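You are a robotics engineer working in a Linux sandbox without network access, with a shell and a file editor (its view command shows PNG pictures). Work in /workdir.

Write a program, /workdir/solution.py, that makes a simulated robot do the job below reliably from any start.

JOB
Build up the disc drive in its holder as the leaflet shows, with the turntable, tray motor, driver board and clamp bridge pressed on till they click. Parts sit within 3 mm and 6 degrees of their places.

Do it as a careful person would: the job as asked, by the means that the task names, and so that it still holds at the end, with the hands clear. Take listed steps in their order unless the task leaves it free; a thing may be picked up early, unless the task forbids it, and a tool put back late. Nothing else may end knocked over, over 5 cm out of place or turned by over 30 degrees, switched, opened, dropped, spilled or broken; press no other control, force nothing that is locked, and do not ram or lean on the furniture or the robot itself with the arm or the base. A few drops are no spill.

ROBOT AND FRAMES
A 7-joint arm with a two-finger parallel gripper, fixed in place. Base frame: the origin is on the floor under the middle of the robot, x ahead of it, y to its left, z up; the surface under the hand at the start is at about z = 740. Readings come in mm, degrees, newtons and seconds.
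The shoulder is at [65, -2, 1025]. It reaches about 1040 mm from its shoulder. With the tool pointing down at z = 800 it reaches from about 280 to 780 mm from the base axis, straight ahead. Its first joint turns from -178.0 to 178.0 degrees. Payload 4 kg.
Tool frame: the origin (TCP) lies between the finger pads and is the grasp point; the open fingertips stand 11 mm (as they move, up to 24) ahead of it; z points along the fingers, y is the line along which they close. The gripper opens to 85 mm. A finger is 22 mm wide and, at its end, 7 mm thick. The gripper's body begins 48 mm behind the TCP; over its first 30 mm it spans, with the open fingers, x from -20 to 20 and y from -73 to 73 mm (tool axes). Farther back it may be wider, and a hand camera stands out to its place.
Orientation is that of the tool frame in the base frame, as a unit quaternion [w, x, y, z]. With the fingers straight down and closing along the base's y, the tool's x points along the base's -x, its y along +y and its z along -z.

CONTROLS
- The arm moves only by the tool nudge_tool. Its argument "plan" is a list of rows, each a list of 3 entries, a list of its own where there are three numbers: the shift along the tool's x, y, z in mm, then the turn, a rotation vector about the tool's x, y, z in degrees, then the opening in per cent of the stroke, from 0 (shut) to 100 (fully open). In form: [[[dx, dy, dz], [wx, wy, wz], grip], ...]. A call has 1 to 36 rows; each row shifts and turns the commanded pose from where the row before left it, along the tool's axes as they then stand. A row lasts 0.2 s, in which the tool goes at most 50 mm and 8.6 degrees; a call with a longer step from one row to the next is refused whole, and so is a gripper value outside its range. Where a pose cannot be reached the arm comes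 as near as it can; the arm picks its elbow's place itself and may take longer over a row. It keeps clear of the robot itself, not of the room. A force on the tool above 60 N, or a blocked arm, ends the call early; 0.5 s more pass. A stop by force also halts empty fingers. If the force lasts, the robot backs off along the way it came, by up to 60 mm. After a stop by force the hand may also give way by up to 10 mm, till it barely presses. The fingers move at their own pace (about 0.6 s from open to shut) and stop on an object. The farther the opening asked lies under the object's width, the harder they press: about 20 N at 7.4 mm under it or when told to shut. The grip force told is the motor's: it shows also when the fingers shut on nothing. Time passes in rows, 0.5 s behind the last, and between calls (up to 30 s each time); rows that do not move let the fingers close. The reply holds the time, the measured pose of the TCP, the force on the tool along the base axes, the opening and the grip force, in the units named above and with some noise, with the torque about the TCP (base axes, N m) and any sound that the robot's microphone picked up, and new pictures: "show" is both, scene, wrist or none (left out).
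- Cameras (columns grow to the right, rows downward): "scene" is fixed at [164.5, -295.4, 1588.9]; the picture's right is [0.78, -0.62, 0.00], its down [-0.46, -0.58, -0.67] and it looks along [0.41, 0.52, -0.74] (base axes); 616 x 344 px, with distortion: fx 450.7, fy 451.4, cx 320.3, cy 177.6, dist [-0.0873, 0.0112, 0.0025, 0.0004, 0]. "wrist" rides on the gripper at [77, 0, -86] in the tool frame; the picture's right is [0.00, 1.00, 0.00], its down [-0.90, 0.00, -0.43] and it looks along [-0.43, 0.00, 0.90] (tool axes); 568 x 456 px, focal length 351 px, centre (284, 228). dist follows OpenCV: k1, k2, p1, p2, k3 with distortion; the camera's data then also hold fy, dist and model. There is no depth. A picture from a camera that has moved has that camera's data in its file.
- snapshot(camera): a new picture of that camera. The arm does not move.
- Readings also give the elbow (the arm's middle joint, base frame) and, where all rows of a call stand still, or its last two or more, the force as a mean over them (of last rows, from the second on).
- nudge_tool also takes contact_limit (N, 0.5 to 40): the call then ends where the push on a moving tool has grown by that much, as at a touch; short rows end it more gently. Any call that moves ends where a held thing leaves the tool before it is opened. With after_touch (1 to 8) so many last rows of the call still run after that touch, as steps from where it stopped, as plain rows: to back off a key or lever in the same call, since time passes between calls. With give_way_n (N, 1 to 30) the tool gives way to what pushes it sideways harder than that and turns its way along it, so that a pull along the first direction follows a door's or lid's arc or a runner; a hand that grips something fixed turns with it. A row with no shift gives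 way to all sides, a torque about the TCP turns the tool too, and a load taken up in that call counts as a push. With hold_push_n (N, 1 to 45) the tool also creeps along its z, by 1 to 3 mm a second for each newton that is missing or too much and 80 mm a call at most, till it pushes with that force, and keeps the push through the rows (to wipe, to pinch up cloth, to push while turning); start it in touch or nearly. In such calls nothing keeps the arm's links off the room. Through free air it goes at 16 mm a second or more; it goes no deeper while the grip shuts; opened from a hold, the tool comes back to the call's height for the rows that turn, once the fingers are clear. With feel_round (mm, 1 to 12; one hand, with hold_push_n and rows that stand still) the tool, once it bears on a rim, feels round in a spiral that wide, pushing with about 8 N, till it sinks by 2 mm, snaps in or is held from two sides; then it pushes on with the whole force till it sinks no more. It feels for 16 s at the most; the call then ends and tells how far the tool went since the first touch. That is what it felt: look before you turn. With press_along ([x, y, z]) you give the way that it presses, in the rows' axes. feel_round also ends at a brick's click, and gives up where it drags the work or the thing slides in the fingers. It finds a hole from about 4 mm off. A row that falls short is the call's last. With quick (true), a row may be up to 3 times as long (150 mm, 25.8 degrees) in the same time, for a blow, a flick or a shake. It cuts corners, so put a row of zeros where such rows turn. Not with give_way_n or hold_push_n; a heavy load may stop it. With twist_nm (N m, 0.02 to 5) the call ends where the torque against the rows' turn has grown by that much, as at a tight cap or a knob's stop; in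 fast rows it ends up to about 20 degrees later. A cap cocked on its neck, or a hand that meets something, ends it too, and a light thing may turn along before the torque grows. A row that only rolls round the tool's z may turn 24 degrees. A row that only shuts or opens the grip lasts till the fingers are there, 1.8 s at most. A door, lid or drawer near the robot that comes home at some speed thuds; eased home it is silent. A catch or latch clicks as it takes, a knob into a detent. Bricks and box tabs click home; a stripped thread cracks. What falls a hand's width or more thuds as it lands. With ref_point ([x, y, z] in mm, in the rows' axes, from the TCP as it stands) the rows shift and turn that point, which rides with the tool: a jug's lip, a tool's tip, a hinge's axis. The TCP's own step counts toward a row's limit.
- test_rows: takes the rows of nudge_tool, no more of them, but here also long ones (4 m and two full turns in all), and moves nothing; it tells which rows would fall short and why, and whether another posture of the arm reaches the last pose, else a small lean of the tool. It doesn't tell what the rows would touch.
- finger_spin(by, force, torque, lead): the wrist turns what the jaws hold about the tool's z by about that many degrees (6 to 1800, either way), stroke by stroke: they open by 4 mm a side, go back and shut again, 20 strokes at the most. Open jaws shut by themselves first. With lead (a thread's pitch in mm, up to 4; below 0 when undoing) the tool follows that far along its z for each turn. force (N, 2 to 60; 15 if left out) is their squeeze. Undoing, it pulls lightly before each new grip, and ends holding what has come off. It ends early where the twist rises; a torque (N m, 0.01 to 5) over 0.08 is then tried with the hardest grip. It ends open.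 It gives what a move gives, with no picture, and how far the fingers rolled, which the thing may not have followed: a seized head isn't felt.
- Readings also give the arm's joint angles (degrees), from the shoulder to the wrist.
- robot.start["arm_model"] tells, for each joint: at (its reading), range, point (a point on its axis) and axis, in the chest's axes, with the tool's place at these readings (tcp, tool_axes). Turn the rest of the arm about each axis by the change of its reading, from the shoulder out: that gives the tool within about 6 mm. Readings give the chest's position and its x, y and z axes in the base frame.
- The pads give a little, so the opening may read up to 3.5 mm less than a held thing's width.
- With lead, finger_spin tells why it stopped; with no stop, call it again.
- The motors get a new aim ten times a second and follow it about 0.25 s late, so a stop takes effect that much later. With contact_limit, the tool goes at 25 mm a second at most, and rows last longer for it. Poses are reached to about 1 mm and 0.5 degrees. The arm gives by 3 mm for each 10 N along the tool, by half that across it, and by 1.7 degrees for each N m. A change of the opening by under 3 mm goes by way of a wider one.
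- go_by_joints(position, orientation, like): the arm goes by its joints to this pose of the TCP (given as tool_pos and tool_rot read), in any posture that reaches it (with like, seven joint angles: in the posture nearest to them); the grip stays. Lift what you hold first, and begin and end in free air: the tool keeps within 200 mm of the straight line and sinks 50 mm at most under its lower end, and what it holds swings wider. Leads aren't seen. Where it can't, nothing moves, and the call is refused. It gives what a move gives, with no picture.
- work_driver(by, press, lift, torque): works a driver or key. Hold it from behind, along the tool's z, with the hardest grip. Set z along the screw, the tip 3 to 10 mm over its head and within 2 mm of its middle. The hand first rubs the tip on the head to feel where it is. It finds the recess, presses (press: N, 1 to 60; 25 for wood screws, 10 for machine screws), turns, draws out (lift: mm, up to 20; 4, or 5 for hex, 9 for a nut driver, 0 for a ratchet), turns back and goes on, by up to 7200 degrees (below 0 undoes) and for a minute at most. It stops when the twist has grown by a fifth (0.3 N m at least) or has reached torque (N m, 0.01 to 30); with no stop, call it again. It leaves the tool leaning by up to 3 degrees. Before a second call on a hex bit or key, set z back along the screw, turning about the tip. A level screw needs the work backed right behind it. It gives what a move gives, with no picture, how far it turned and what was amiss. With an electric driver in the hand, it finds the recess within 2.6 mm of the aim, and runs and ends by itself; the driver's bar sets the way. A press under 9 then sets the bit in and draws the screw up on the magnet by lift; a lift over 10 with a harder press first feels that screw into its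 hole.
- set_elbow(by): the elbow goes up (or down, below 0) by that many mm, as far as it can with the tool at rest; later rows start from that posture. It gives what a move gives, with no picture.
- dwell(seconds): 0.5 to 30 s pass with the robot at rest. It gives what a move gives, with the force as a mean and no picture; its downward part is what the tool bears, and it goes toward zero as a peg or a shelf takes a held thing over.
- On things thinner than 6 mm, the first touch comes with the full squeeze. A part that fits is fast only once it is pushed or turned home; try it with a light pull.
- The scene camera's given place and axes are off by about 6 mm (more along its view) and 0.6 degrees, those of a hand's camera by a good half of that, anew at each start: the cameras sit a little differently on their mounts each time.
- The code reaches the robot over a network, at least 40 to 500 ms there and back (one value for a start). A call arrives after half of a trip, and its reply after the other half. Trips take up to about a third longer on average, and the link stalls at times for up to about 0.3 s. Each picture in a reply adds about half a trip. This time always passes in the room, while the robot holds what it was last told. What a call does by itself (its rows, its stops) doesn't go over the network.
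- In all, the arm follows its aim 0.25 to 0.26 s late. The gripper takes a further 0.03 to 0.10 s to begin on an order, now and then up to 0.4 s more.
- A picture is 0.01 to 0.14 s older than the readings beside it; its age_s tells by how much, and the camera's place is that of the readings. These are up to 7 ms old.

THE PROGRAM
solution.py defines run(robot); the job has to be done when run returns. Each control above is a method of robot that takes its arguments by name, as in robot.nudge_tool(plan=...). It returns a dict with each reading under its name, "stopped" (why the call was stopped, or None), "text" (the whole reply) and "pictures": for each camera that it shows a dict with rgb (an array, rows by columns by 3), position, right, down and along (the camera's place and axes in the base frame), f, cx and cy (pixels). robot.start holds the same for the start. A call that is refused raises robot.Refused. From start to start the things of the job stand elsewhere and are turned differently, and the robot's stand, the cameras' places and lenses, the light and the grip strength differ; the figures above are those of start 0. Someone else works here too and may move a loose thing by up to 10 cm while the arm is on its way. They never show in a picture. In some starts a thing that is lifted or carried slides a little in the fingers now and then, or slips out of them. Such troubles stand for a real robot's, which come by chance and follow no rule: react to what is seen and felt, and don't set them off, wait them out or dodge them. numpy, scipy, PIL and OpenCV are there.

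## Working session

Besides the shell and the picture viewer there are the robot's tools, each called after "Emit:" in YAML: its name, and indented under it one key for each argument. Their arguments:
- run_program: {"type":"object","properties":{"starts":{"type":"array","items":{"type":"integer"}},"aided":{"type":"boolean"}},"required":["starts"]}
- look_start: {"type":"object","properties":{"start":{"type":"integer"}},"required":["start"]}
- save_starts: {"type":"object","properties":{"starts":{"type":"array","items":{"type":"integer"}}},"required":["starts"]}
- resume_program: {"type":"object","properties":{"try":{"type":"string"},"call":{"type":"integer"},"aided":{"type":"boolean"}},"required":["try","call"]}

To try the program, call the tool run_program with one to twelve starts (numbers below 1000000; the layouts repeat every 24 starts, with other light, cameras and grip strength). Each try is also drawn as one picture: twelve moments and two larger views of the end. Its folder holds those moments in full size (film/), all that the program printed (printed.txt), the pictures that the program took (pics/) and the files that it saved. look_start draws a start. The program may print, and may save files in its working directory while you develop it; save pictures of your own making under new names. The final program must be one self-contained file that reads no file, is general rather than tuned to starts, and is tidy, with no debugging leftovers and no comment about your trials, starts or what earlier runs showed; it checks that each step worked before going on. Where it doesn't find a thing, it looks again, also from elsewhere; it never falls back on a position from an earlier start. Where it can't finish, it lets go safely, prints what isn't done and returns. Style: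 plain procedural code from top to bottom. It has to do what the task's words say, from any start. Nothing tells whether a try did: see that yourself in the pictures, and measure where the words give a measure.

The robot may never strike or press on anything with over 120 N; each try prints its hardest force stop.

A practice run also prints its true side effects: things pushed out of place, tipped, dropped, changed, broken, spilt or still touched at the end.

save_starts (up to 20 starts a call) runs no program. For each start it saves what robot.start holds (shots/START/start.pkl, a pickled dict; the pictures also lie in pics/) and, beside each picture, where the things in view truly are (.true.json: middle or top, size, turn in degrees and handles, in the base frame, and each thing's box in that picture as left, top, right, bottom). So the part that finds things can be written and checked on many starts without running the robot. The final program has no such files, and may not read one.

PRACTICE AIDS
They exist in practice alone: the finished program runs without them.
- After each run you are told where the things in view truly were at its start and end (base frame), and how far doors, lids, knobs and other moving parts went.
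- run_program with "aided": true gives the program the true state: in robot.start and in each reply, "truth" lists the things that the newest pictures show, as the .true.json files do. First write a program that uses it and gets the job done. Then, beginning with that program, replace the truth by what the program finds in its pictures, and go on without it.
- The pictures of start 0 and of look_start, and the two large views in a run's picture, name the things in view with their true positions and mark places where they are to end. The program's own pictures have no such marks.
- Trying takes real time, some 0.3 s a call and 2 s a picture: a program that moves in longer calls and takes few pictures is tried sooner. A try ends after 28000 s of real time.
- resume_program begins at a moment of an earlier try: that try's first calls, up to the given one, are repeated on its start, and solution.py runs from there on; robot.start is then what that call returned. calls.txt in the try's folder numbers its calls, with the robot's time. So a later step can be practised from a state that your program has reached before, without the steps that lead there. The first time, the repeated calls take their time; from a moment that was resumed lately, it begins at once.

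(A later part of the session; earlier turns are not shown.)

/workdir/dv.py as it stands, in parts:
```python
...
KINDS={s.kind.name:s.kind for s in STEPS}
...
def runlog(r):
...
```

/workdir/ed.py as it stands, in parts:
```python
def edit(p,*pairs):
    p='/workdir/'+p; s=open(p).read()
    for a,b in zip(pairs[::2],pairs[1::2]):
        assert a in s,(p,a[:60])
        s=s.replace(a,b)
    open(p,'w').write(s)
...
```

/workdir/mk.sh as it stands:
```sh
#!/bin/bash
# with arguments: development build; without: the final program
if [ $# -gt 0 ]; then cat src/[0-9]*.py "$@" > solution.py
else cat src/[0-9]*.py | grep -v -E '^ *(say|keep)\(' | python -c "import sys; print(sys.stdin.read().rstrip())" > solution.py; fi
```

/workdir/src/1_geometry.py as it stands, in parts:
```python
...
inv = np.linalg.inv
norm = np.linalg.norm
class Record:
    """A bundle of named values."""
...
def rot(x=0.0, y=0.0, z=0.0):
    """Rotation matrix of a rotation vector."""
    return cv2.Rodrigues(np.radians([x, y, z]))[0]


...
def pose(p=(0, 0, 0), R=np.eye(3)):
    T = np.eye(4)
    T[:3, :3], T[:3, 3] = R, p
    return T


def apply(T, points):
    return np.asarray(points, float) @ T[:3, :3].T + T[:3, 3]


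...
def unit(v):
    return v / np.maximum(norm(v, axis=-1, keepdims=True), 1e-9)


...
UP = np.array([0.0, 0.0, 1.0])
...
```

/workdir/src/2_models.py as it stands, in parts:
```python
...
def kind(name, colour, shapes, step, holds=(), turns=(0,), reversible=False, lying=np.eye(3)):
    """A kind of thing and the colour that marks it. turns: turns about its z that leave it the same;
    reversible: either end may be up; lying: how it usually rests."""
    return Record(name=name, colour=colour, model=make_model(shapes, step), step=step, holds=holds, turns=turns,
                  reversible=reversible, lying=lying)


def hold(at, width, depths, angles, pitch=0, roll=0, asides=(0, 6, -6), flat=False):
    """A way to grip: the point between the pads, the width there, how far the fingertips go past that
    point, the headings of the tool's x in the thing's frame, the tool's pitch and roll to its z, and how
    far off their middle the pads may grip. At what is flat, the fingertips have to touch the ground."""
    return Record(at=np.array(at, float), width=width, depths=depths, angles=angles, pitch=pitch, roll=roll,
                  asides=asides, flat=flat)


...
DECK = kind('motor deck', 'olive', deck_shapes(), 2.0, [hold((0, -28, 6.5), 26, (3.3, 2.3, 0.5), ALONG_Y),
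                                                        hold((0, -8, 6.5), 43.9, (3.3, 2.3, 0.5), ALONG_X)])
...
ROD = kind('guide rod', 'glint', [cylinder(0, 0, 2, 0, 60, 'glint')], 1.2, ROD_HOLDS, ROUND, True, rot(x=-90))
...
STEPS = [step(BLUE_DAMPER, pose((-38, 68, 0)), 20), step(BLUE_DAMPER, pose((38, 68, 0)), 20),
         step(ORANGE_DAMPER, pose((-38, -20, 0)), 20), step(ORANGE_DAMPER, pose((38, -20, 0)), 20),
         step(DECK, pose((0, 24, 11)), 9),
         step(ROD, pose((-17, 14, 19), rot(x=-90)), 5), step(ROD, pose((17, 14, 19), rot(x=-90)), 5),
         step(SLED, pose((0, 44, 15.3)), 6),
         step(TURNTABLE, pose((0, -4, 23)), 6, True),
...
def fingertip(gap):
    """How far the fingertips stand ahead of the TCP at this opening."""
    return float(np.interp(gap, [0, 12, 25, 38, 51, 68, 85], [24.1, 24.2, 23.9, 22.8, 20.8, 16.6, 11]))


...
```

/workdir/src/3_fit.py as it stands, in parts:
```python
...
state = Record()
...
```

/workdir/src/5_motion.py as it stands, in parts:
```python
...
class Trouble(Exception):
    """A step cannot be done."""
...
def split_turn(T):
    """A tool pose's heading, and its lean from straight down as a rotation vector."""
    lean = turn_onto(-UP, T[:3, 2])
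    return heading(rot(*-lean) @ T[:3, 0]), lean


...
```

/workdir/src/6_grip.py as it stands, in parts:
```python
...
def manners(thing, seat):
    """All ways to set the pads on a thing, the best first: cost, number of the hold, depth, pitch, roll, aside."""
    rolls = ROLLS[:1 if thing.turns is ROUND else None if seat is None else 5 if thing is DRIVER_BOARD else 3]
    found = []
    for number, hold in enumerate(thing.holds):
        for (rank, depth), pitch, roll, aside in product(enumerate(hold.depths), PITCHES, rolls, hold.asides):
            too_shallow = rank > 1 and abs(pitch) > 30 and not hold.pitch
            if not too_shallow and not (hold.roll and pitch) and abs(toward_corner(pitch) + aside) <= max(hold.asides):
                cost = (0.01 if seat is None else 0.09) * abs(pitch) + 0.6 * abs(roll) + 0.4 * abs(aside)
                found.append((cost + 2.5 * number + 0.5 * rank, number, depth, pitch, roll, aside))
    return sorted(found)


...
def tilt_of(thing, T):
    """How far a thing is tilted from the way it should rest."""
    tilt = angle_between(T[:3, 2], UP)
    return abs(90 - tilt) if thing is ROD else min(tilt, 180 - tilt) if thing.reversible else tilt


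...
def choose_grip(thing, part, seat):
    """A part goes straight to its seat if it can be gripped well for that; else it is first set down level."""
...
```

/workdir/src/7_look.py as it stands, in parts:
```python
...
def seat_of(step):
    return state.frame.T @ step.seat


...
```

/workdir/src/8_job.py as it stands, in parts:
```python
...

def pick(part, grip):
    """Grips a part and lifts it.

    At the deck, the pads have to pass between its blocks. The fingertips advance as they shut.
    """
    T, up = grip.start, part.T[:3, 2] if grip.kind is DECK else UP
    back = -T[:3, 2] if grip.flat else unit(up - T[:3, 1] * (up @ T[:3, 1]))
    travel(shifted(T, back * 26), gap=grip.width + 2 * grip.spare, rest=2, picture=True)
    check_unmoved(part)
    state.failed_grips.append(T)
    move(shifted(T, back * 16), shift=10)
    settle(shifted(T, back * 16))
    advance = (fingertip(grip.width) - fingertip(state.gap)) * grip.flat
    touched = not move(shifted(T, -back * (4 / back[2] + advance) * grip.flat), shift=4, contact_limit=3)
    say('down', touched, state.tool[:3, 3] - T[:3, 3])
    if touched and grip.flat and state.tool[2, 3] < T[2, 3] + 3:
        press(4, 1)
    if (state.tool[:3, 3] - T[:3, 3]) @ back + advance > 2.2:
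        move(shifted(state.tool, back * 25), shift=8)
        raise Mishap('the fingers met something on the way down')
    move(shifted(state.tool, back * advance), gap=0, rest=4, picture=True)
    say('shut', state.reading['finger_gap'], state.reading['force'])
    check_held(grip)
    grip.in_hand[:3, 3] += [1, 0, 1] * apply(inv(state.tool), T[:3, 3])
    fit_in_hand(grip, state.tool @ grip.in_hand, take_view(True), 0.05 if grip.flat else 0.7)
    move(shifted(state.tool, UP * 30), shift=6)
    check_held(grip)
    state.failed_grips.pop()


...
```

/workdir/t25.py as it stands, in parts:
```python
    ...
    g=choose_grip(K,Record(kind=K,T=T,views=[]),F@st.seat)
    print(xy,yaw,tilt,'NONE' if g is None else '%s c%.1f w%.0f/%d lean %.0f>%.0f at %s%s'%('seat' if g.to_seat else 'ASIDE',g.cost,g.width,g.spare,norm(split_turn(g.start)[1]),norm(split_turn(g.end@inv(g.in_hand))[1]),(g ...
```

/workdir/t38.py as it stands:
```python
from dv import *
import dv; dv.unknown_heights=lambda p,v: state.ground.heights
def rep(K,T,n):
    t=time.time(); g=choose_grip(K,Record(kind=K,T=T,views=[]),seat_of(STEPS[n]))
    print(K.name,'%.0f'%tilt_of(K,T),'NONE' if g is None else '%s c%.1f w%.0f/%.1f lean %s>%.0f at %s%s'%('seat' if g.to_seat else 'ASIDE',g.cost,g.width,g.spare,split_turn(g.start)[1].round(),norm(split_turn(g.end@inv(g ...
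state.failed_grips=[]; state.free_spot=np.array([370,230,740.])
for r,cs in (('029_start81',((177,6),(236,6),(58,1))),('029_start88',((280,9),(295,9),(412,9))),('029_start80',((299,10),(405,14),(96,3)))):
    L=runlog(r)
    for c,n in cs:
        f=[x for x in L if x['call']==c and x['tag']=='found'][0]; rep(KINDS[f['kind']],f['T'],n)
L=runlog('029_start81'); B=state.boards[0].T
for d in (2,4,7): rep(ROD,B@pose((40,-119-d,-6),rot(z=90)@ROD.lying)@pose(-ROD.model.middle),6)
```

```bash
cd /workdir; export OMP_NUM_THREADS=1 OPENBLAS_NUM_THREADS=1; sh mk.sh dbg.py; time python t38.py; cat dv.py
```

```text
guide rod 0 seat c8.1 w4/3.0 lean [ 8.  1. -0.]>8 at [ 3.2  0.  -0.2] 5s
guide rod 0 seat c17.5 w60/3.0 lean [-0. -0.  0.]>0 at [ 9.   0.  -1.2] 8s
blue damper 90 ASIDE c6.2 w15/6.0 lean [-25.   0.   0.]>35 at [ 0.   0.  -2.1] res 30 drop 0 9s
large gear 180 ASIDE c17.9 w38/6.0 lean [ 13. -53.   0.]>55 at [ 0. -0.  0.] res 70 drop 11 5s
large gear 180 ASIDE c18.1 w38/6.0 lean [55.  6. -0.]>55 at [-6.  0.  0.] res 70 drop 16 4s
large gear 90 ASIDE c4.5 w38/6.0 lean [-30.  34.   0.]>45 at [-6.   0.   0.2] res 0 drop 0 5s
tray motor 137 ASIDE c8.7 w24/6.0 lean [ 19. -41.   0.]>55 at [ 6.  -0.  -1.6] res 40 drop 3 5s
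disc clamper 90 ASIDE c1.8 w26/6.0 lean [-19. -41.   0.]>45 at [ 6.  -0.  -2.5] res 0 drop -0 5s
orange damper 90 ASIDE c3.3 w15/6.0 lean [15. -0.  0.]>55 at [-6.  -0.  -2.7] res 20 drop -0 8s
guide rod 0 seat c30.5 w60/3.0 lean [ 0.  0. -0.]>0 at [ 9.   0.  -1.2] 13s
guide rod 0 seat c16.0 w60/6.0 lean [ 0.  0. -0.]>0 at [ 9.   0.  -1.2] 10s
guide rod 0 seat c14.4 w60/6.0 lean [ 0.  0. -0.]>0 at [ 9.   0.  -1.2] 9s
"""dev helpers: loads src/*.py into this namespace"""
import glob,pickle,json,time,sys,os
from tl import grid,save
for _f in sorted(glob.glob('/workdir/src/[0-9]*.py')): exec(compile(open(_f).read(),_f,'exec'))
np.set_printoptions(precision=2,suppress=True,linewidth=160)
def reset(h=None):
    state.offset=np.zeros(3); state.mount=np.eye(4) if h is None else pose(h[:3],rot(*h[3:])); state.hand_margin=12; state.leaflet=[]
def mount6(): return np.r_[state.mount[:3,3],rotvec(state.mount[:3,:3])]
def desc(T): return '(%.2f %.2f %.2f yaw %.1f tilt %.1f)'%(*T[:3,3],heading(T[:3,0]),angle_between(T[:3,2],UP))
def show(view,items=(),s=3,at=None,size=120,gam=0.7,mask=False):
    im=(255*(image_of(view)/255.)**gam).astype(np.uint8)
    if mask: im[view.clear==0,0]=160
    im=cv2.resize(im,None,fx=s,fy=s,interpolation=cv2.INTER_CUBIC)
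    for k,(m,T) in enumerate(items):
        for u in visible_edges(m,T,view)[1]: cv2.circle(im,tuple(np.round((u+0.5)*s-0.5).astype(int)),1 if s>2.5 else 0,[(255,0,255),(0,255,0),(255,255,0)][k%3] if len(items)<4 else (255,0,255),-1)
    if at is not None:
        c=(project(view,at)+0.5)*s
        im=cv2.getRectSubPix(im,(int(size*s)//2*2+1,int(size*s)//2*2+1),(float(round(c[0])),float(round(c[1]))))
    return im
SETS=[0,1,2,4,5,8,9,11,12,13,15,16,18]
def data(s): return pickle.load(open(glob.glob(f'/workdir/runs/01[01]_start{s}/log.pkl')[0],'rb'))
KINDS={s.kind.name:s.kind for s in STEPS}
def frame_truth(TR): return np.array([t for t in TR if t['name']=='drive frame'][0]['centre'][:2]+[748.])
def setup(s):
    L,TR=data(s); reset(); state.offset,state.mount,F=pickle.load(open('/workdir/v/cal.pkl','rb'))[s]; state.hand_margin=4
    return L,TR,F
def V_(r): return make_view(r['cam'],r['finger_gap'])
def label(im,t):
    im=np.ascontiguousarray(im); cv2.putText(im,t,(2,12),0,0.42,(255,255,0),1); return im
def perr(K,A,B):
    d=norm(apply(A,K.model.middle)-apply(B,K.model.middle))
    a=angle_between(A[:3,2],B[:3,2]); a=min(a,180-a) if K.reversible else a
    if K.turns is not ROUND: b=abs(wrap(heading(A[:3,0])-heading(B[:3,0]))); a=max(a,min(b,180-b) if len(K.turns)==2 else b)
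    return d,a
def scene(s):
    L,TR,F=setup(s); state.table_z=F[2,3]-8
    V=[V_(r) for r in L[1:13]]; state.table_shade=table_shade(V); state.ground=bare_ground()
    f=f'/workdir/v/fix{s}.pkl'
    if not os.path.exists(f): pickle.dump([find_fixture(K,V,(280,-350),(1000,680),[Record(T=F)]).T for K in(GREY_BOARD,DARK_BOARD)]+[find_leaflet(V,(280,-350),(1050,680))[0].T],open(f,'wb'))
    fx=[Record(kind=K,T=T) for K,T in zip((FRAME,GREY_BOARD,DARK_BOARD,LEAFLET),[F]+pickle.load(open(f,'rb')))]
    state.ground=bare_ground()
    for t in fx: add_to_ground(t)
    state.leaflet=fx[3:]; state.boards=fx[1:3]; state.placed=[]; state.frame=fx[0]; state.covers=fx[:2]; state.fixtures=fx
    return L,TR,F,V
def runlog(r):
    L,S=pickle.load(open(glob.glob(f'/workdir/runs/{r}/log.pkl')[0],'rb'))
    for e in L:
        if 'cam' in e and isinstance(e['cam']['rgb'],tuple): o,sh=e['cam']['rgb']; e['cam']['rgb']=np.asarray(np.memmap(glob.glob(f'/workdir/runs/{r}/rgb.bin')[0],np.uint8,'r',o,sh))
    state.offset,state.mount,state.table_z,state.table_shade=S['offset'],S['mount'],S['table_z'],S['shade']; state.hand_margin=4
    state.frame=Record(kind=FRAME,T=S['frame']); state.boards=[Record(kind=GREY_BOARD if 'grey' in n else DARK_BOARD,T=T) for n,T in S['boards']]
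    state.ground=bare_ground()
    for t in [state.frame]+state.boards: add_to_ground(t)
    state.leaflet=[Record(kind=LEAFLET,T=T) for T in S.get('leaflet',[])]; [add_to_ground(t) for t in state.leaflet]; state.covers=[state.frame]+state.boards[:1]; state.placed=[]
    return L
real	1m29.433s
user	1m28.671s
sys	0m0.632s
```

```bash
cd /workdir; export OMP_NUM_THREADS=1 OPENBLAS_NUM_THREADS=1; cat > t39.py <<'E'
from dv import *
L=runlog('029_start81'); B=state.boards
for c in (177,236,733):
    f=[x for x in L if x['call']==c and x['tag']=='found'][0]
    for b in B: print(c,b.kind.name,apply(inv(b.T)@f['T'],[(0,0,0),(0,0,60)]).ravel())
E
python t39.py; cat ed.py; cat x5.py; cat t9.py
```

```text
177 grey parts board [  71.96 -126.47   -6.09   12.54 -134.77   -6.09]
177 dark parts board [467.08 112.74  -6.09 414.69  83.5   -6.09]
236 grey parts board [  71.2  -123.26   -6.09   11.71 -131.06   -6.09]
236 dark parts board [465.21 115.45  -6.09 412.58  86.66  -6.09]
733 grey parts board [  71.36 -123.22   -6.09   11.8  -130.51   -6.09]
733 dark parts board [465.35 115.54  -6.09 412.46  87.21  -6.09]
def edit(p,*pairs):
    p='/workdir/'+p; s=open(p).read()
    for a,b in zip(pairs[::2],pairs[1::2]):
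        assert a in s,(p,a[:60])
        s=s.replace(a,b)
    open(p,'w').write(s)
def redef(p,name,text):
    """replaces the top-level def `name` (with decorators kept) by text"""
    import re
    p='/workdir/'+p; s=open(p).read()
    i=s.index('def '+name+'('); m=re.search(r'\n\n\n(?=\S)|\n*\Z',s[i:])
    open(p,'w').write(s[:i]+text.strip('\n')+s[i+m.start():] if text.strip() else s[:i]+s[i+m.end():])


_stance = stance_cost
WANT = [0]
def stance_cost(T, obstacles, width, spare, limit):
    lean = np.degrees(np.arccos(np.clip(-T[2, 2], -1, 1)))
    return _stance(T, obstacles, width, spare, limit) if abs(lean - WANT[0]) < 5 else np.inf
def install(step):
    hint, state.failed_grips, state.doubted, state.mishaps, state.frame_views = None, [], [], 0, []
    ROD.holds = ROD.holds[-1:]
    for WANT[0] in (20, 30, 40, 20, 30, 10, 20, 30):
        part = grip = None
        try:
            straighten_arm(); part = locate(ROD, hint)
            grip = plan_grip(ROD, part.T, widened(unknown_heights(part, part.views)))
            if grip is None: print('none', WANT[0]); hint = middle_of(part); continue
            pick(part, grip); set_down(grip); hint = state.free_spot; print('ok', WANT[0], grip.spare)
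        except Mishap as m:
            print('MISHAP', WANT[0], m); hint = recover(part, grip); state.failed_grips = []
    raise Trouble('end of test')
# t9.py RUN:call[,call..] ... [size]  crops of logged pictures with the believed pose
from dv import *
ims=[]; size=int(sys.argv[-1]) if sys.argv[-1].isdigit() else 130
for a in sys.argv[1:]:
    if ':' not in a: continue
    r,cs=a.split(':'); L=runlog(r)
    for c in map(int,cs.split(',')):
        e=[e for e in L if e['call']==c and 'cam' in e][-1]; v=make_view(e['cam'],e['finger_gap'],e['tag']=='hand')
        if 'kind' in e:
            K=KINDS[e['kind']]; T=e['tool']@e['grip'] if e['tag']=='hand' else e['T']
            im=show(v,[(K.model,T)],s=300/size,at=apply(T,K.model.middle),size=size)
        else: im=cv2.resize(show(v,s=1),(374,301))
        ims.append(label(im,'%s %d %s'%(r[-2:],c,e['tag'])))
save('v/a.png',grid(ims,4))
```

```bash
cd /workdir; export OMP_NUM_THREADS=1 OPENBLAS_NUM_THREADS=1; cat > e1.py <<'E'
from ed import *
edit('src/6_grip.py',
"""    for number, hold in enumerate(thing.holds):
        for (rank""","""    for number, hold in enumerate(thing.holds):
        if hold.roll and seat is not None:
            continue
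        for (rank""",
'''    """All ways to set the pads on a thing, the best first: cost, number of the hold, depth, pitch, roll, aside."""''',
'''    """All ways to set the pads on a thing, the best first: cost, number of the hold, depth, pitch, roll, aside.

    A thing that is held by its two ends cannot be seated.
    """''')
edit('src/8_job.py',
'''def pick(part, grip):
    """Grips a part and lifts it.

    At the deck, the pads have to pass between its blocks. The fingertips advance as they shut.
    """
    T, up = grip.start, part.T[:3, 2] if grip.kind is DECK else UP
    back = -T[:3, 2] if grip.flat else unit(up - T[:3, 1] * (up @ T[:3, 1]))
''','''def way_back(part, grip):
    """The direction from which the hand comes to a part.

    At the deck, the pads have to pass between its blocks. Their very edges come in slantwise, into a corner.
    """
    x, y, z = grip.start[:3, :3].T
    if grip.flat:
        return unit(-z - x * 0.5 * np.sign(grip.at[0]) * (abs(grip.at[0]) > 8))
    up = part.T[:3, 2] if grip.kind is DECK else UP
    return unit(up - y * (up @ y))


def pick(part, grip):
    """Grips a part and lifts it. The fingertips advance as they shut."""
    T, back = grip.start, way_back(part, grip)
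''')
E
python e1.py; sh mk.sh dbg.py; ls runs/029_start81/ | tr '\n' ' '; cat > t38.py <<'E'
from dv import *
import dv; dv.unknown_heights=lambda p,v: state.ground.heights
def rep(K,T,n):
    t=time.time(); g=choose_grip(K,Record(kind=K,T=T,views=[]),seat_of(STEPS[n]))
    print(K.name,'%.0f'%tilt_of(K,T),'NONE' if g is None else '%s c%.1f w%.0f/%.1f lean %s>%.0f at %s%s'%('seat' if g.to_seat else 'ASIDE',g.cost,g.width,g.spare,split_turn(g.start)[1].round(),norm(split_turn(g.end@inv(g.in_hand))[1]),(g.at-[0,0,fingertip(g.width)]).round(1),'' if g.to_seat else ' res %.0f drop %.0f'%(tilt_of(K,g.end),apply(g.end,K.model.points)[:,2].min()-state.table_z)),'%.0fs'%(time.time()-t),flush=True)
state.failed_grips=[]; state.free_spot=np.array([370,230,740.])
for r,cs in (('029_start81',((177,6),(236,6))),):
    L=runlog(r)
    for c,n in cs:
        f=[x for x in L if x['call']==c and x['tag']=='found'][0]; rep(KINDS[f['kind']],f['T'],n)
L=runlog('029_start81'); B=state.boards[0].T
for d in (2,4,7): rep(ROD,B@pose((40,-119-d,-6),rot(z=90)@ROD.lying)@pose(-ROD.model.middle),6)
E
python t38.py
```

```text
calls.txt ck_106.pkl ck_127.pkl ck_147.pkl ck_171.pkl ck_32.pkl ck_55.pkl ck_766.pkl ck_789.pkl ck_813.pkl ck_833.pkl ck_86.pkl ck_860.pkl ck_879.pkl ck_899.pkl ck_918.pkl film film.png log.pkl pics printed.txt rgb.bin say.txt solution.py guide rod 0 seat c8.1 w4/3.0 lean [ 8.  1. -0.]>8 at [ 3.2  0.  -0.2] 7s
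guide rod 0 ASIDE c17.3 w60/3.0 lean [-0. -0.  0.]>0 at [ 9.   0.  -1.2] res 0 drop -0 11s
guide rod 0 ASIDE c30.3 w60/3.0 lean [ 0.  0. -0.]>0 at [ 9.   0.  -1.2] res 0 drop -0 10s
guide rod 0 ASIDE c15.8 w60/6.0 lean [ 0.  0. -0.]>0 at [ 9.   0.  -1.2] res 0 drop -0 9s
guide rod 0 ASIDE c14.2 w60/6.0 lean [ 0.  0. -0.]>0 at [ 9.   0.  -1.2] res 0 drop -0 10s
```

```bash
cd /workdir; sed -n '184,192p' runs/029_start81/calls.txt | cut -c1-150; cat > x6.py <<'E'


_install2 = install
def install(step):
    _install2(step)
    raise Trouble('end of test')
E
echo /workdir/runs/029_start81/ck_171.pkl > resume.txt; cat only.txt; sh mk.sh dbg.py x6.py
```

```text
184 536.5 s nudge_tool
185 537.6 s nudge_tool
186 539.1 s nudge_tool
187 540.4 s nudge_tool
188 542.5 s nudge_tool
189 544.2 s nudge_tool
190 545.4 s set_elbow
191 549.1 s nudge_tool
192 550.9 s nudge_tool
```

Emit:
resume_program:
  try: "029_start81"
  call: 189

```text
start 81: the program ran to its end; ended at 641 s after 31 calls; force stops 0; side effects: none; picture: runs/030_start81/film.png
truly, at the start (base frame, mm): orange damper middle [474.0, 201.0, 745.0], turned -123.0 degrees; orange damper middle [755.0, 194.0, 745.0], turned -56.0 degrees; blue damper middle [688.0, -7.0, 753.0], turned 81.0 degrees; blue damper middle [657.0, 53.0, 747.0], turned 180.0 degrees; motor deck middle [431.0, 394.0, 754.0], turned 144.0 degrees; guide rod middle [654.0, -182.0, 742.0], turned -95.0 degrees; guide rod middle [514.0, -97.0, 742.0], turned -172.0 degrees; laser sled middle [402.0, 27.0, 748.0], turned 95.0 degrees; large gear middle [411.0, -61.0, 746.0], turned 70.0 degrees; double gear middle [845.0, -178.0, 749.0], turned -135.0 degrees; disc clamper middle [457.0, 42.0, 749.0], turned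 -108.0 degrees; turntable middle [774.0, 85.0, 746.0], turned 112.0 degrees; tray motor middle [413.0, 89.0, 750.0], turned -4.0 degrees; driver board middle [730.0, -112.0, 762.0], turned -90.0 degrees; clamp bridge middle [643.0, 326.0, 762.0], turned -111.0 degrees; white plug middle [566.0, -242.0, 746.0], turned 90.0 degrees
truly, at the end (base frame, mm): orange damper middle [755.0, 194.0, 745.0], turned -56.0 degrees; motor deck middle [643.0, 149.0, 768.0], turned -90.0 degrees; guide rod middle [654.0, -182.0, 742.0], turned -95.0 degrees; guide rod middle [663.0, 133.0, 767.0], turned -90.0 degrees; laser sled middle [402.0, 27.0, 748.0], turned 95.0 degrees; large gear middle [411.0, -61.0, 746.0], turned 70.0 degrees; double gear middle [845.0, -178.0, 749.0], turned -135.0 degrees; disc clamper middle [457.0, 42.0, 749.0], turned -108.0 degrees; turntable middle [774.0, 85.0, 746.0], turned 112.0 degrees; tray motor middle [413.0, 89.0, 750.0], turned -4.0 degrees; driver board middle [730.0, -112.0, 762.0], turned -90.0 degrees; clamp bridge middle [643.0, 326.0, 762.0], turned -111.0 degrees; drive frame middle [620.0, 150.0, 770.0], turned -90.0 degrees; parts board middle [645.0, -55.0, 751.0], turned -90.0 degrees; parts board middle [582.0, 349.0, 749.0], turned -111.0 degrees; disc drive leaflet middle [936.0, 115.0, 873.0], turned -90.0 degrees
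Stopped, because end of test. Not built in: guide rod, laser sled, turntable, large gear, tray motor, double gear, driver board, clamp bridge, disc clamper.
```

```bash
cd /workdir; cut -c1-200 runs/030_start81/say.txt; sed -n 1,70p runs/029_start81/say.txt | grep -E "tilt|seated" | cut -c1-140
```

```text
171:546/1 ---- checkpoint 6 191324 102240
177:577/36 guide rod 0.55 [514.58 -97.26 741.9 ] tilt 0.00 cost 10.69 True 4 3 0 (-82.02 [-24.76  -3.47   0.  ]) (0.01 [  0.   -25.01   0.  ])
179:599/36 before grip 0.35
184:605/36 down True [-0.65 -0.15 -0.09]
186:609/36 shut 3.70 [0.0, 0.0, 1.5]
186:609/36 in hand 3.70 0.64 [0.   0.28 0.  ]
188:615/37 in hand 3.70 0.63 [0.   0.05 0.  ]
193:621/37 lowered [1.66 0.42 8.07] [0.4, 0.4, 0.7]
194:624/37 pushed 6 [2.46 0.52 7.77] [-1.2, -0.6, 6.2]
195:628/37    >> the tool went since the first touch: [-3.9, -1.8, -12.4] stopped in row 10: it sank and bears again, or is held from two sides; the commanded pose 
195:628/37 pushed 8 [-1.24 -1.18 -4.63] [0.2, 0.4, 1.4]
198:634/37 seated True
198:634/37 TROUBLE end of test
35:112/40 blue damper 0.86 [688.1   -6.95 753.46] tilt 0.00 cost 1.82 True 14.60 6 0 (-0.00 [ 0.  8. -0.]) (0.00 [-0.09  7.99  0.  ])
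44:134/44 blue damper 0.83 [635.43  -1.37 753.46] tilt 0.00 cost 1.82 True 14.60 6 0 (0.00 [ 0.  8. -0.]) (0.00 [-0.09  7.99  0.  ])
55:160/44 seated 0.73 0.55 [-0.69  0.13  0.39] [ 0.19  0.55 -0.  ]
58:173/76 blue damper 0.60 [656.61  52.83 747.31] tilt 89.84 cost 6.24 False 14.60 6 0 (-90.16 [-24.84   0.07   0.  ]) (34.61 [-19.88  28.81
71:228/79 blue damper 0.77 [382.09 216.83 745.46] tilt 0.00 cost 1.81 True 14.60 6 0 (30.00 [-4.    6.93  0.  ]) (0.00 [-0.09  7.99  0.  ])
86:261/80 seated 0.72 0.55 [ 0.22  0.01 -0.04] [-0.19  0.48 -0.  ]
89:270/87 orange damper 0.84 [474.3  200.8  745.46] tilt 0.00 cost 2.84 True 14.60 6 0 (20.00 [-0. -0.  0.]) (60.01 [-0.09 -0.01  0.  ])
106:304/87 seated 0.67 0.53 [-0.09 -0.69  0.17] [-0.08  0.57 -0.  ]
110:312/91 orange damper 0.84 [755.15 193.85 745.46] tilt 0.00 cost 1.36 True 14.60 6 0 (10.00 [-0. -0.  0.]) (-49.99 [-0.09 -0.01  0.  ])
127:354/92 seated 0.72 0.60 [-0.49  0.74  0.35] [-0.03  0.   -0.  ]
130:370/106 motor deck 0.79 [431.05 393.52 754.36] tilt 5.08 cost 0.48 True 26 6 0 (-36.09 [-2.02 -4.66  0.  ]) (90.01 [-0.09 -0.01  0.  ])
147:407/108 seated 0.84 0.75 [0.33 0.84 0.12] [-0.09 -0.09 -0.05]
153:427/120 guide rod 0.70 [ 654.08 -181.81  741.9 ] tilt 0.00 cost 0.05 True 4 6 0 (-5.49 [-0. -0.  0.]) (0.01 [ 0.   -0.01  0.  ])
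171:464/121 seated True
```

View /workdir/runs/030_start81/film.png

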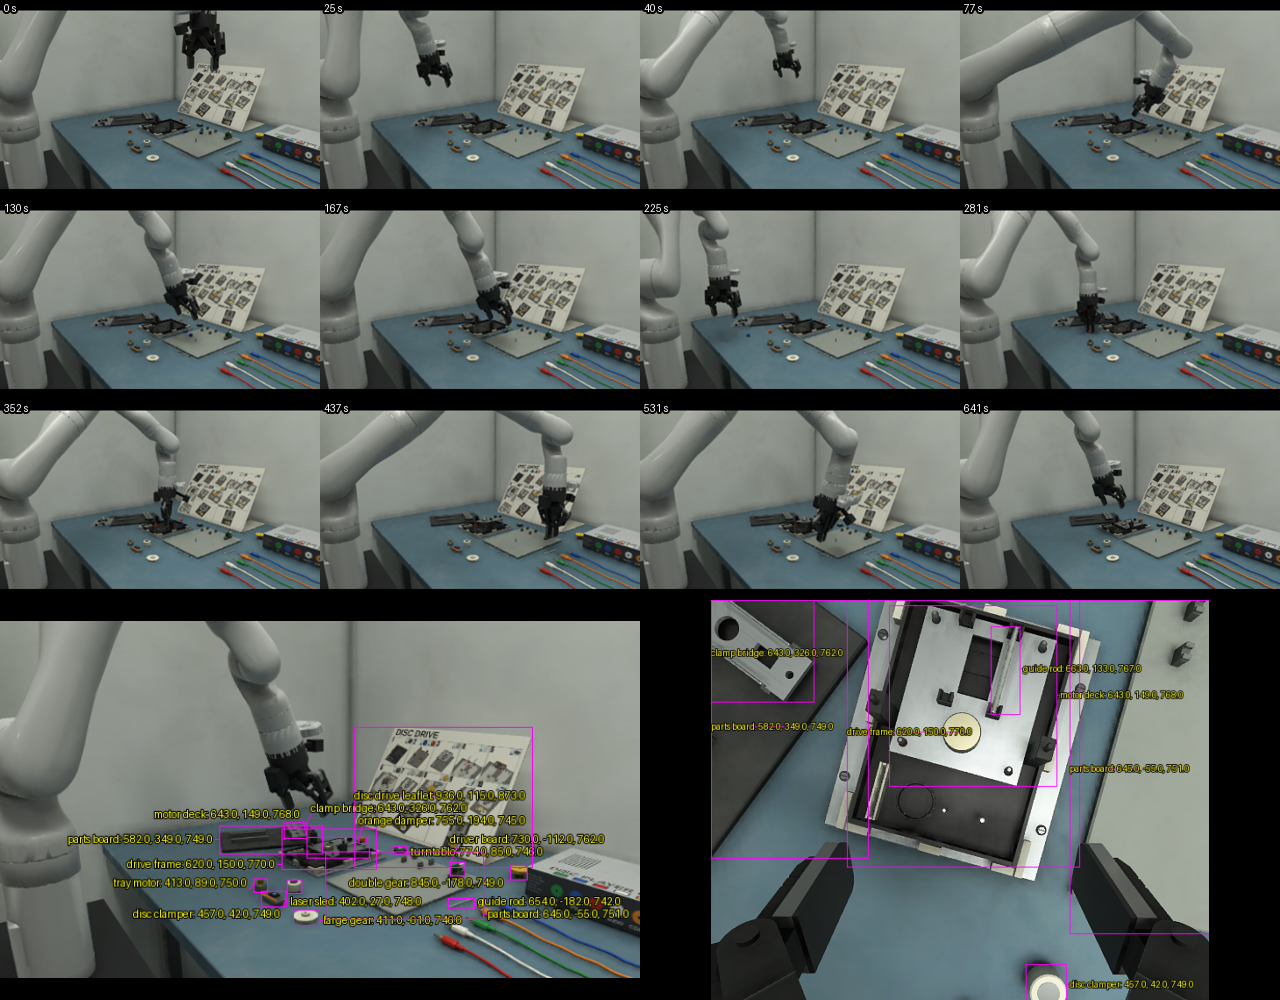

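```bash
cd /workdir; cat src/1_geometry.py src/3_fit.py
```

```text
"""Builds up the disc drive in its holder, in the order of the leaflet.

Every part is described by a few boxes and cylinders. These models are fitted to the edges in the
hand camera's pictures: to find the parts, to see how one sits in the fingers, and to check it in
its seat. Lengths are in mm, angles in degrees, poses are 4 x 4 matrices in the base frame.
"""
import re
from contextlib import suppress
from functools import lru_cache
from itertools import product

import cv2
import numpy as np
from scipy.spatial.transform import Rotation

inv = np.linalg.inv
norm = np.linalg.norm


class Record:
    """A bundle of named values."""

    def __init__(self, **values):
        vars(self).update(values)


# ---------------------------------------------------------------- geometry

def rot(x=0.0, y=0.0, z=0.0):
    """Rotation matrix of a rotation vector."""
    return cv2.Rodrigues(np.radians([x, y, z]))[0]


def rotvec(R):
    return Rotation.from_matrix(R).as_rotvec(degrees=True)


def pose(p=(0, 0, 0), R=np.eye(3)):
    T = np.eye(4)
    T[:3, :3], T[:3, 3] = R, p
    return T


def apply(T, points):
    return np.asarray(points, float) @ T[:3, :3].T + T[:3, 3]


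def shifted(T, by):
    return pose(by) @ T


def unit(v):
    return v / np.maximum(norm(v, axis=-1, keepdims=True), 1e-9)


def wrap(angle):
    return (angle + 180) % 360 - 180


def heading(v):
    return np.degrees(np.arctan2(v[1], v[0]))


def angle_between(a, b):
    return np.degrees(np.arccos(np.clip(unit(a) @ unit(b), -1, 1)))


def turn_onto(a, b):
    """The smallest rotation vector that takes direction a to direction b."""
    return unit(np.cross(a, b)) * angle_between(a, b)


def is_near(A, B, distance, angle):
    """Whether two poses lie within a distance and an angle of each other."""
    return norm(A[:3, 3] - B[:3, 3]) < distance and np.sum(A[:3, :3] * B[:3, :3]) > 1 + 2 * np.cos(np.radians(angle))


UP = np.array([0.0, 0.0, 1.0])
DOWNWARD = rot(x=180)


# ---------------------------------------------------------------- models of boxes and cylinders

def box(x, y, size_x, size_y, z0, z1, colour=None):
    return Record(form='box', low=np.array([x - size_x / 2, y - size_y / 2, z0]),
                  high=np.array([x + size_x / 2, y + size_y / 2, z1]), colour=colour)


def cylinder(x, y, radius, z0, z1, colour=None, top_radius=None):
    bounds = box(x, y, *[2 * (top_radius or radius)] * 2, z0, z1)
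    return Record(form='cylinder', x=x, y=y, z0=z0, z1=z1, r0=radius, r1=top_radius or radius, colour=colour,
                  low=bounds.low, high=bounds.high)


def disc(x, y, radius, z, colour=None):
    """A round hole or mark in a level face."""
    return cylinder(x, y, radius, z - 0.02, z + 0.02, colour)


def patch(x, y, size_x, size_y, z, colour=None):
    """A square hole or mark in a level face."""
    return box(x, y, size_x, size_y, z - 0.02, z + 0.02, colour)


def make_model(shapes, step):
    """Points along the shapes' edges, `step` apart, and the shapes as arrays for ray casting."""
    points, tangents, flanks = [], [], []
    boxes = [s for s in shapes if s.form == 'box']
    cylinders = [s for s in shapes if s.form == 'cylinder']
    for s in boxes:
        size = s.high - s.low
        for axis in np.flatnonzero(size > 0.1):
            n = max(1, round(size[axis] / step))
            along = np.outer((np.arange(n) + 0.5) / n, np.eye(3)[axis])
            for corner in np.ndindex(2, 2, 2):
                if corner[axis] == 0 and (corner[2] or size[2] > 0.1):
                    points.append(s.low + (along + corner) * size)
                    tangents.append(np.tile(np.eye(3)[axis], (n, 1)))
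    for s in cylinders:
        height = s.z1 - s.z0
        for z, r in [(s.z1, s.r1), (s.z0, s.r0)][:2 if height > 0.1 else 1]:
            a = np.linspace(0, 2 * np.pi, max(8, round(2 * np.pi * r / step)), endpoint=False)
            points.append(np.c_[s.x + r * np.cos(a), s.y + r * np.sin(a), z + 0 * a])
            tangents.append(np.c_[-np.sin(a), np.cos(a), 0 * a])
        n = round(height / step)
        for t in (np.arange(n) + 0.5) / max(n, 1):
            flanks.append((s.x, s.y, s.z0 + t * height, s.r0 + t * (s.r1 - s.r0), (s.r1 - s.r0) / height))
    points = np.vstack(points)
    low, high = points.min(0), points.max(0)
    lows, highs = np.float32([(s.low, s.high) for s in boxes + cylinders]).transpose(1, 2, 0)[..., None]
    return Record(points=points, tangents=np.vstack(tangents), flanks=np.reshape(flanks, (-1, 5)),
                  lows=lows, highs=highs, round=slice(len(boxes), None),
                  colours=[s.colour for s in boxes + cylinders], middle=(low + high) / 2,
                  corners=low + np.array(list(np.ndindex(2, 2, 2))) * (high - low))


def cast(model, origins, directions, shrink=0.0):
    """For each ray and shape: how far along the ray the shape begins (inf if it is missed)."""
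    o = np.float32(origins).reshape(-1, 3).T
    d = np.float32(np.where(abs(directions) < 1e-7, 1e-7, directions)).reshape(-1, 3).T
    low, high = model.lows + np.float32(shrink), model.highs - np.float32(shrink)
    enter, leave = np.float32(0), np.where((low < high).all(0), np.float32(np.inf), np.float32(-1))
    for axis in range(3):
        a, b = (low[axis] - o[axis]) / d[axis], (high[axis] - o[axis]) / d[axis]
        enter, leave = np.maximum(enter, np.minimum(a, b)), np.minimum(leave, np.maximum(a, b))
    low, high = low[:, model.round], high[:, model.round]
    x, y = (low[:2] + high[:2]) / 2 - o[:2, None]
    square = d[0] ** 2 + d[1] ** 2
    nearest = (x * d[0] + y * d[1]) / square
    half = np.sqrt(np.maximum((high[0] - low[0]) ** 2 / 4 - (x * d[1] - y * d[0]) ** 2 / square, 0) / square)
    enter[model.round] = np.maximum(enter[model.round], nearest - half)
    leave[model.round] = np.minimum(leave[model.round], nearest + half)
    return np.where(enter < leave, enter, np.inf).T


def may_hide(thing, points, eye):
    """Whether a thing's bounding box comes between some of the points and an eye."""
    back, corners = inv(thing.T), thing.kind.model.corners
    points, eye = apply(back, points), apply(back, eye)
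    a, b = (corners[[0, -1], None] - points) / (eye - points + 1e-9)
    return (np.maximum(np.minimum(a, b).max(1), 0) < np.maximum(a, b).min(1)).any()


def blocked(model, points, eye, shrink=0.12):
    """Which points the model hides from an eye (all in the model's frame)."""
    return (cast(model, points, eye - points, shrink) < 1).any(1)


def outline(model, eye):
    """The model's edge points and tangents, with its cylinders' contours as seen from an eye."""
    centre, radius, slope = model.flanks[:, :3], model.flanks[:, 3:4], model.flanks[:, 4:]
    to_eye = eye - centre
    cosine = (radius + slope * to_eye[:, 2:])[:, 0] / np.maximum(np.hypot(to_eye[:, 0], to_eye[:, 1]), 1e-6)
    real = abs(cosine) < 0.97
    points, tangents = [model.points], [model.tangents]
    for side in (1, -1):
        a = np.arctan2(to_eye[:, 1], to_eye[:, 0]) + side * np.arccos(np.clip(cosine, -1, 1))
        outward = np.c_[np.cos(a), np.sin(a), 0 * a]
        points.append((centre + outward * radius)[real])
        tangents.append((outward * slope + UP)[real])
    return np.vstack(points), np.vstack(tangents)


# ---------------------------------------------------------------- fitting models to pictures

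state = Record()


def camera_pose(view):
    return shifted(view.given, -state.offset) @ state.mount


def pixels(view, points):
    """Where points given in the camera's frame appear."""
    return view.centre + view.focal * points[..., :2] / np.maximum(points[..., 2:], 1)


def project(view, points):
    return pixels(view, apply(inv(camera_pose(view)), points))


def rays(view, uv):
    """Directions in the base frame of the rays through pixels."""
    flat = (np.asarray(uv, float) - view.centre) / view.focal
    return np.concatenate([flat, np.ones_like(flat[..., :1])], -1) @ camera_pose(view)[:3, :3].T


def on_level(view, uv, z):
    """The points at height z that pixels show."""
    eye, d = camera_pose(view)[:3, 3], rays(view, uv)
    return eye + d * (z - eye[2]) / np.minimum(d[..., 2:], -0.05)


def sample(image, uv, border=cv2.BORDER_REPLICATE):
    uv = uv.astype(np.float32)
    return cv2.remap(image, uv[..., 0], uv[..., 1], cv2.INTER_LINEAR, borderMode=border)


def is_clear(view, uv):
    """Which pixels lie inside the picture and are not covered by the hand."""
    height, width = view.clear.shape
    ij = np.clip(np.round(uv), 0, [width - 1, height - 1]).astype(int)
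    return view.clear[ij[..., 1], ij[..., 0]] > 0


def without(mask, view, part, margin):
    """A copy of a mask with a part's outline, and `margin` pixels round it, taken out."""
    hull = cv2.convexHull(np.round(project(view, apply(part.T, part.kind.model.points)).clip(-9999, 9999)).astype(np.int32))
    return cv2.polylines(cv2.fillConvexPoly(mask.copy(), hull, 0), [hull], True, 0, 2 * margin)


def blank_out(view, thing):
    """Takes a thing out of all that is read from a view."""
    view.clear = without(view.clear, view, thing, 4)
    edge_field.cache_clear()
    colour_map.cache_clear()


@lru_cache(6)
def image_of(view):
    return cv2.GaussianBlur(np.float32(view.rgb), (0, 0), 0.6)


@lru_cache(5)
def edge_field(view):
    """For each pixel a complex number: how clear its edge is (0 to 1), at twice the angle of its normal."""
    image = image_of(view)
    slope = (cv2.Sobel(image, -1, 1, 0) + 1j * cv2.Sobel(image, -1, 0, 1)) / 8
    field = (slope ** 2).sum(2) / (image.mean(2) + 10)
    return np.complex64(field / (abs(field) + 0.5) * view.clear)


def make_view(picture, gap, holding=False):
    """A picture of the hand camera, with a mask of what the fingers leave in sight."""
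    u, _, vt = np.linalg.svd(np.array([picture['right'], picture['down'], picture['along']]).T)
    view = Record(given=pose(picture['position'], u @ vt), rgb=np.uint8(picture['rgb']), maps={}, shows_change=False,
                  focal=picture['f'], centre=np.array([picture['cx'], picture['cy']]) - 0.5)
    view.clear = np.pad(np.ones(np.subtract(view.rgb.shape[:2], 6), np.uint8), 3)
    to_camera = inv(CAMERA_IN_TOOL @ state.mount)
    for s in finger_shapes(gap + 1.0 * holding):
        corners = s.low + np.array(list(np.ndindex(2, 2, 2))) * (s.high - s.low)
        if holding and s.high[2] > fingertip(gap) - 1:
            corners[:, 0] = s.high[0]
        hull = cv2.convexHull(np.round(pixels(view, apply(to_camera, corners))).astype(np.int32))
        cv2.fillConvexPoly(view.clear, hull, 0)
        cv2.polylines(view.clear, [hull], True, 0, 1 if holding else state.hand_margin)
    return view


def visible_edges(model, T, view, covers=()):
    """The edge points that a view shows: in the camera's frame, as pixels, and their normals in the picture."""
    camera = camera_pose(view)
    M = inv(camera) @ T
    eye = inv(M)[:3, 3]
    points, tangents = outline(model, eye)
    seen = apply(M, points)
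    uv = pixels(view, seen)
    along = pixels(view, seen + 0.1 * tangents @ M[:3, :3].T) - uv
    i = np.flatnonzero(is_clear(view, uv) & (seen[:, 2] > 20) & (norm(along, axis=1) * seen[:, 2] > 0.03 * view.focal))
    i = i[~blocked(model, points[i], eye)]
    for thing in covers:
        if may_hide(thing, apply(T, points[::7]), camera[:3, 3]):
            back = inv(thing.T)
            i = i[~blocked(thing.kind.model, apply(back @ T, points[i]), apply(back, camera[:3, 3]), 0.4)]
    along = unit(along[i])
    return seen[i], uv[i], np.c_[-along[:, 1], along[:, 0]]


def find_edges(view, uv, normals, reach):
    """Looks along each normal for a strong, near edge: its distance in pixels and its weight (0 to 1)."""
    s = np.arange(-np.ceil(reach) - 1, np.ceil(reach) + 1.01, 0.5)
    line = uv[:, None] + s[:, None] * normals[:, None]
    across = np.c_[normals[:, 1], -normals[:, 0]][:, None]
    profile = sum(sample(image_of(view), line + k * across) for k in (-1, 0, 1)) / 3
    slope = norm(profile[:, 2:] - profile[:, :-2], axis=2)
    contrast = slope / np.sqrt(profile[:, 1:-1].mean(2) + 10)
    weight = contrast ** 2 / (contrast ** 2 + 0.36)
    peak = (slope[:, 1:-1] >= slope[:, :-2]) & (slope[:, 1:-1] > slope[:, 2:])
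    merit = peak * (weight * np.sqrt(np.minimum(contrast, 4)))[:, 1:-1] * np.exp(-(s[2:-2] / reach) ** 2)
    row, j = np.arange(len(uv)), merit.argmax(1)
    a, b, c = slope[row, j], slope[row, j + 1], slope[row, j + 2]
    found = peak[row, j]
    distance = s[j + 2] + 0.25 * (a - c) / np.minimum(a - 2 * b + c, -1e-6)
    return np.where(found, distance, reach), found * weight[row, j + 1]


def shifted_sums(image, uv, weights, reach):
    """Weighted sums of an image's pixels, for every common shift of up to `reach` pixels."""
    windows = np.lib.stride_tricks.sliding_window_view(image, (2 * reach + 1,) * 2)
    u, v = np.round(uv).astype(int).T - reach
    inside = (u >= 0) & (v >= 0) & (u < windows.shape[1]) & (v < windows.shape[0])
    return np.tensordot(weights[inside].astype(image.dtype), windows[v[inside], u[inside]], 1).real


def shift_scores(view, uv, normals, reach, most=150):
    """How well edge points meet the picture's edges, on average, for every common shift."""
    some = slice(None, None, 1 + len(uv) // most)
    wanted = (normals[some, 0] - 1j * normals[some, 1]) ** 2
    return shifted_sums(edge_field(view), uv[some], wanted / (len(wanted) + 5), reach)


def common_shift(view, uv, normals, reach):
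    """The shift and zoom that bring edge points best onto the picture's edges, as distances along the normals."""
    spread, zooms = uv - uv.mean(0), np.linspace(-0.05, 0.05, 11)
    scores = np.array([shift_scores(view, uv + z * spread, normals, reach, 400) for z in zooms])
    k, v, u = np.unravel_index(scores.argmax(), scores.shape)
    return (normals * (zooms[k] * spread + [u - reach, v - reach])).sum(1)


def fit(model, T, views, reaches, slack=(20, 20, 20, 40, 40, 40), axes=None, covers=(), calibrate=False):
    """Moves a model until its edges lie on those in the views; gives the new pose.

    reaches: how many pixels to search in each round. slack: how far the pose may be off, as shifts along
    and turns about the axes of the pose `axes`. With calibrate, the camera's mount is fitted as well.
    """
    axes = pose(apply(T, model.middle)) if axes is None else axes
    stiffness = np.r_[1 / np.square(slack), [0.05] * 3 + [100] * 3 if calibrate else [1e12] * 6]
    moved = np.zeros(12)
    degree = np.pi / 180
    for reach in reaches:
        A, b = np.diag(stiffness), -stiffness * moved
        for view in views:
            seen, uv, normals = visible_edges(model, T, view, covers)
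            if len(seen) < 6:
                continue
            if reach > 8:
                distance, weight = common_shift(view, uv, normals, reach), np.full(len(uv), 0.1)
            else:
                distance, weight = find_edges(view, uv, normals, reach)
                weight = weight / (1 + (distance / max(reach / 2.5, 0.6)) ** 2) ** 2
            pull = view.focal / seen[:, 2:] * np.c_[normals, -(normals * seen[:, :2]).sum(1) / seen[:, 2]]
            M = inv(axes) @ camera_pose(view)
            turned = pull @ M[:3, :3].T
            J = np.c_[turned, degree * np.cross(apply(M, seen), turned), -pull, -degree * np.cross(seen, pull)]
            A += J.T @ (J * weight[:, None])
            b += J.T @ (weight * distance)
        change = np.linalg.solve(A, b)
        moved += change
        T = axes @ pose(change[:3], rot(*change[3:6])) @ inv(axes) @ T
        if calibrate:
            state.mount = state.mount @ pose(change[6:9], rot(*change[9:]))
    return T


def edge_support(model, T, view, covers=()):
    """The share of the model's edges that a view confirms, and how many edge points it shows."""
    _, uv, normals = visible_edges(model, T, view, covers)
    if len(uv) < 6:
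        return 0.0, 0
    distance, weight = find_edges(view, uv, normals, 1.5)
    return float(np.mean(weight * np.exp(-0.5 * (distance / 0.8) ** 2))), len(uv)


def shapes_at(model, T, view, uv, covers=()):
    """The pixels that nothing else covers, and the model's shape that each of them shows (-1 for none)."""
    uv = uv[is_clear(view, uv)]
    eye, directions = camera_pose(view)[:3, 3], rays(view, uv)
    depth = cast(model, apply(inv(T), eye), directions @ T[:3, :3])
    nearest, shown = depth.min(1), np.full(len(uv), True)
    for thing in covers:
        if may_hide(thing, apply(T, model.points[::7]), eye):
            other = cast(thing.kind.model, apply(inv(thing.T), eye), directions @ thing.T[:3, :3], 0.4).min(1)
            shown &= (nearest <= other) | (nearest == np.inf)
    return uv[shown], np.where(nearest < np.inf, depth.argmin(1), -1)[shown]
```

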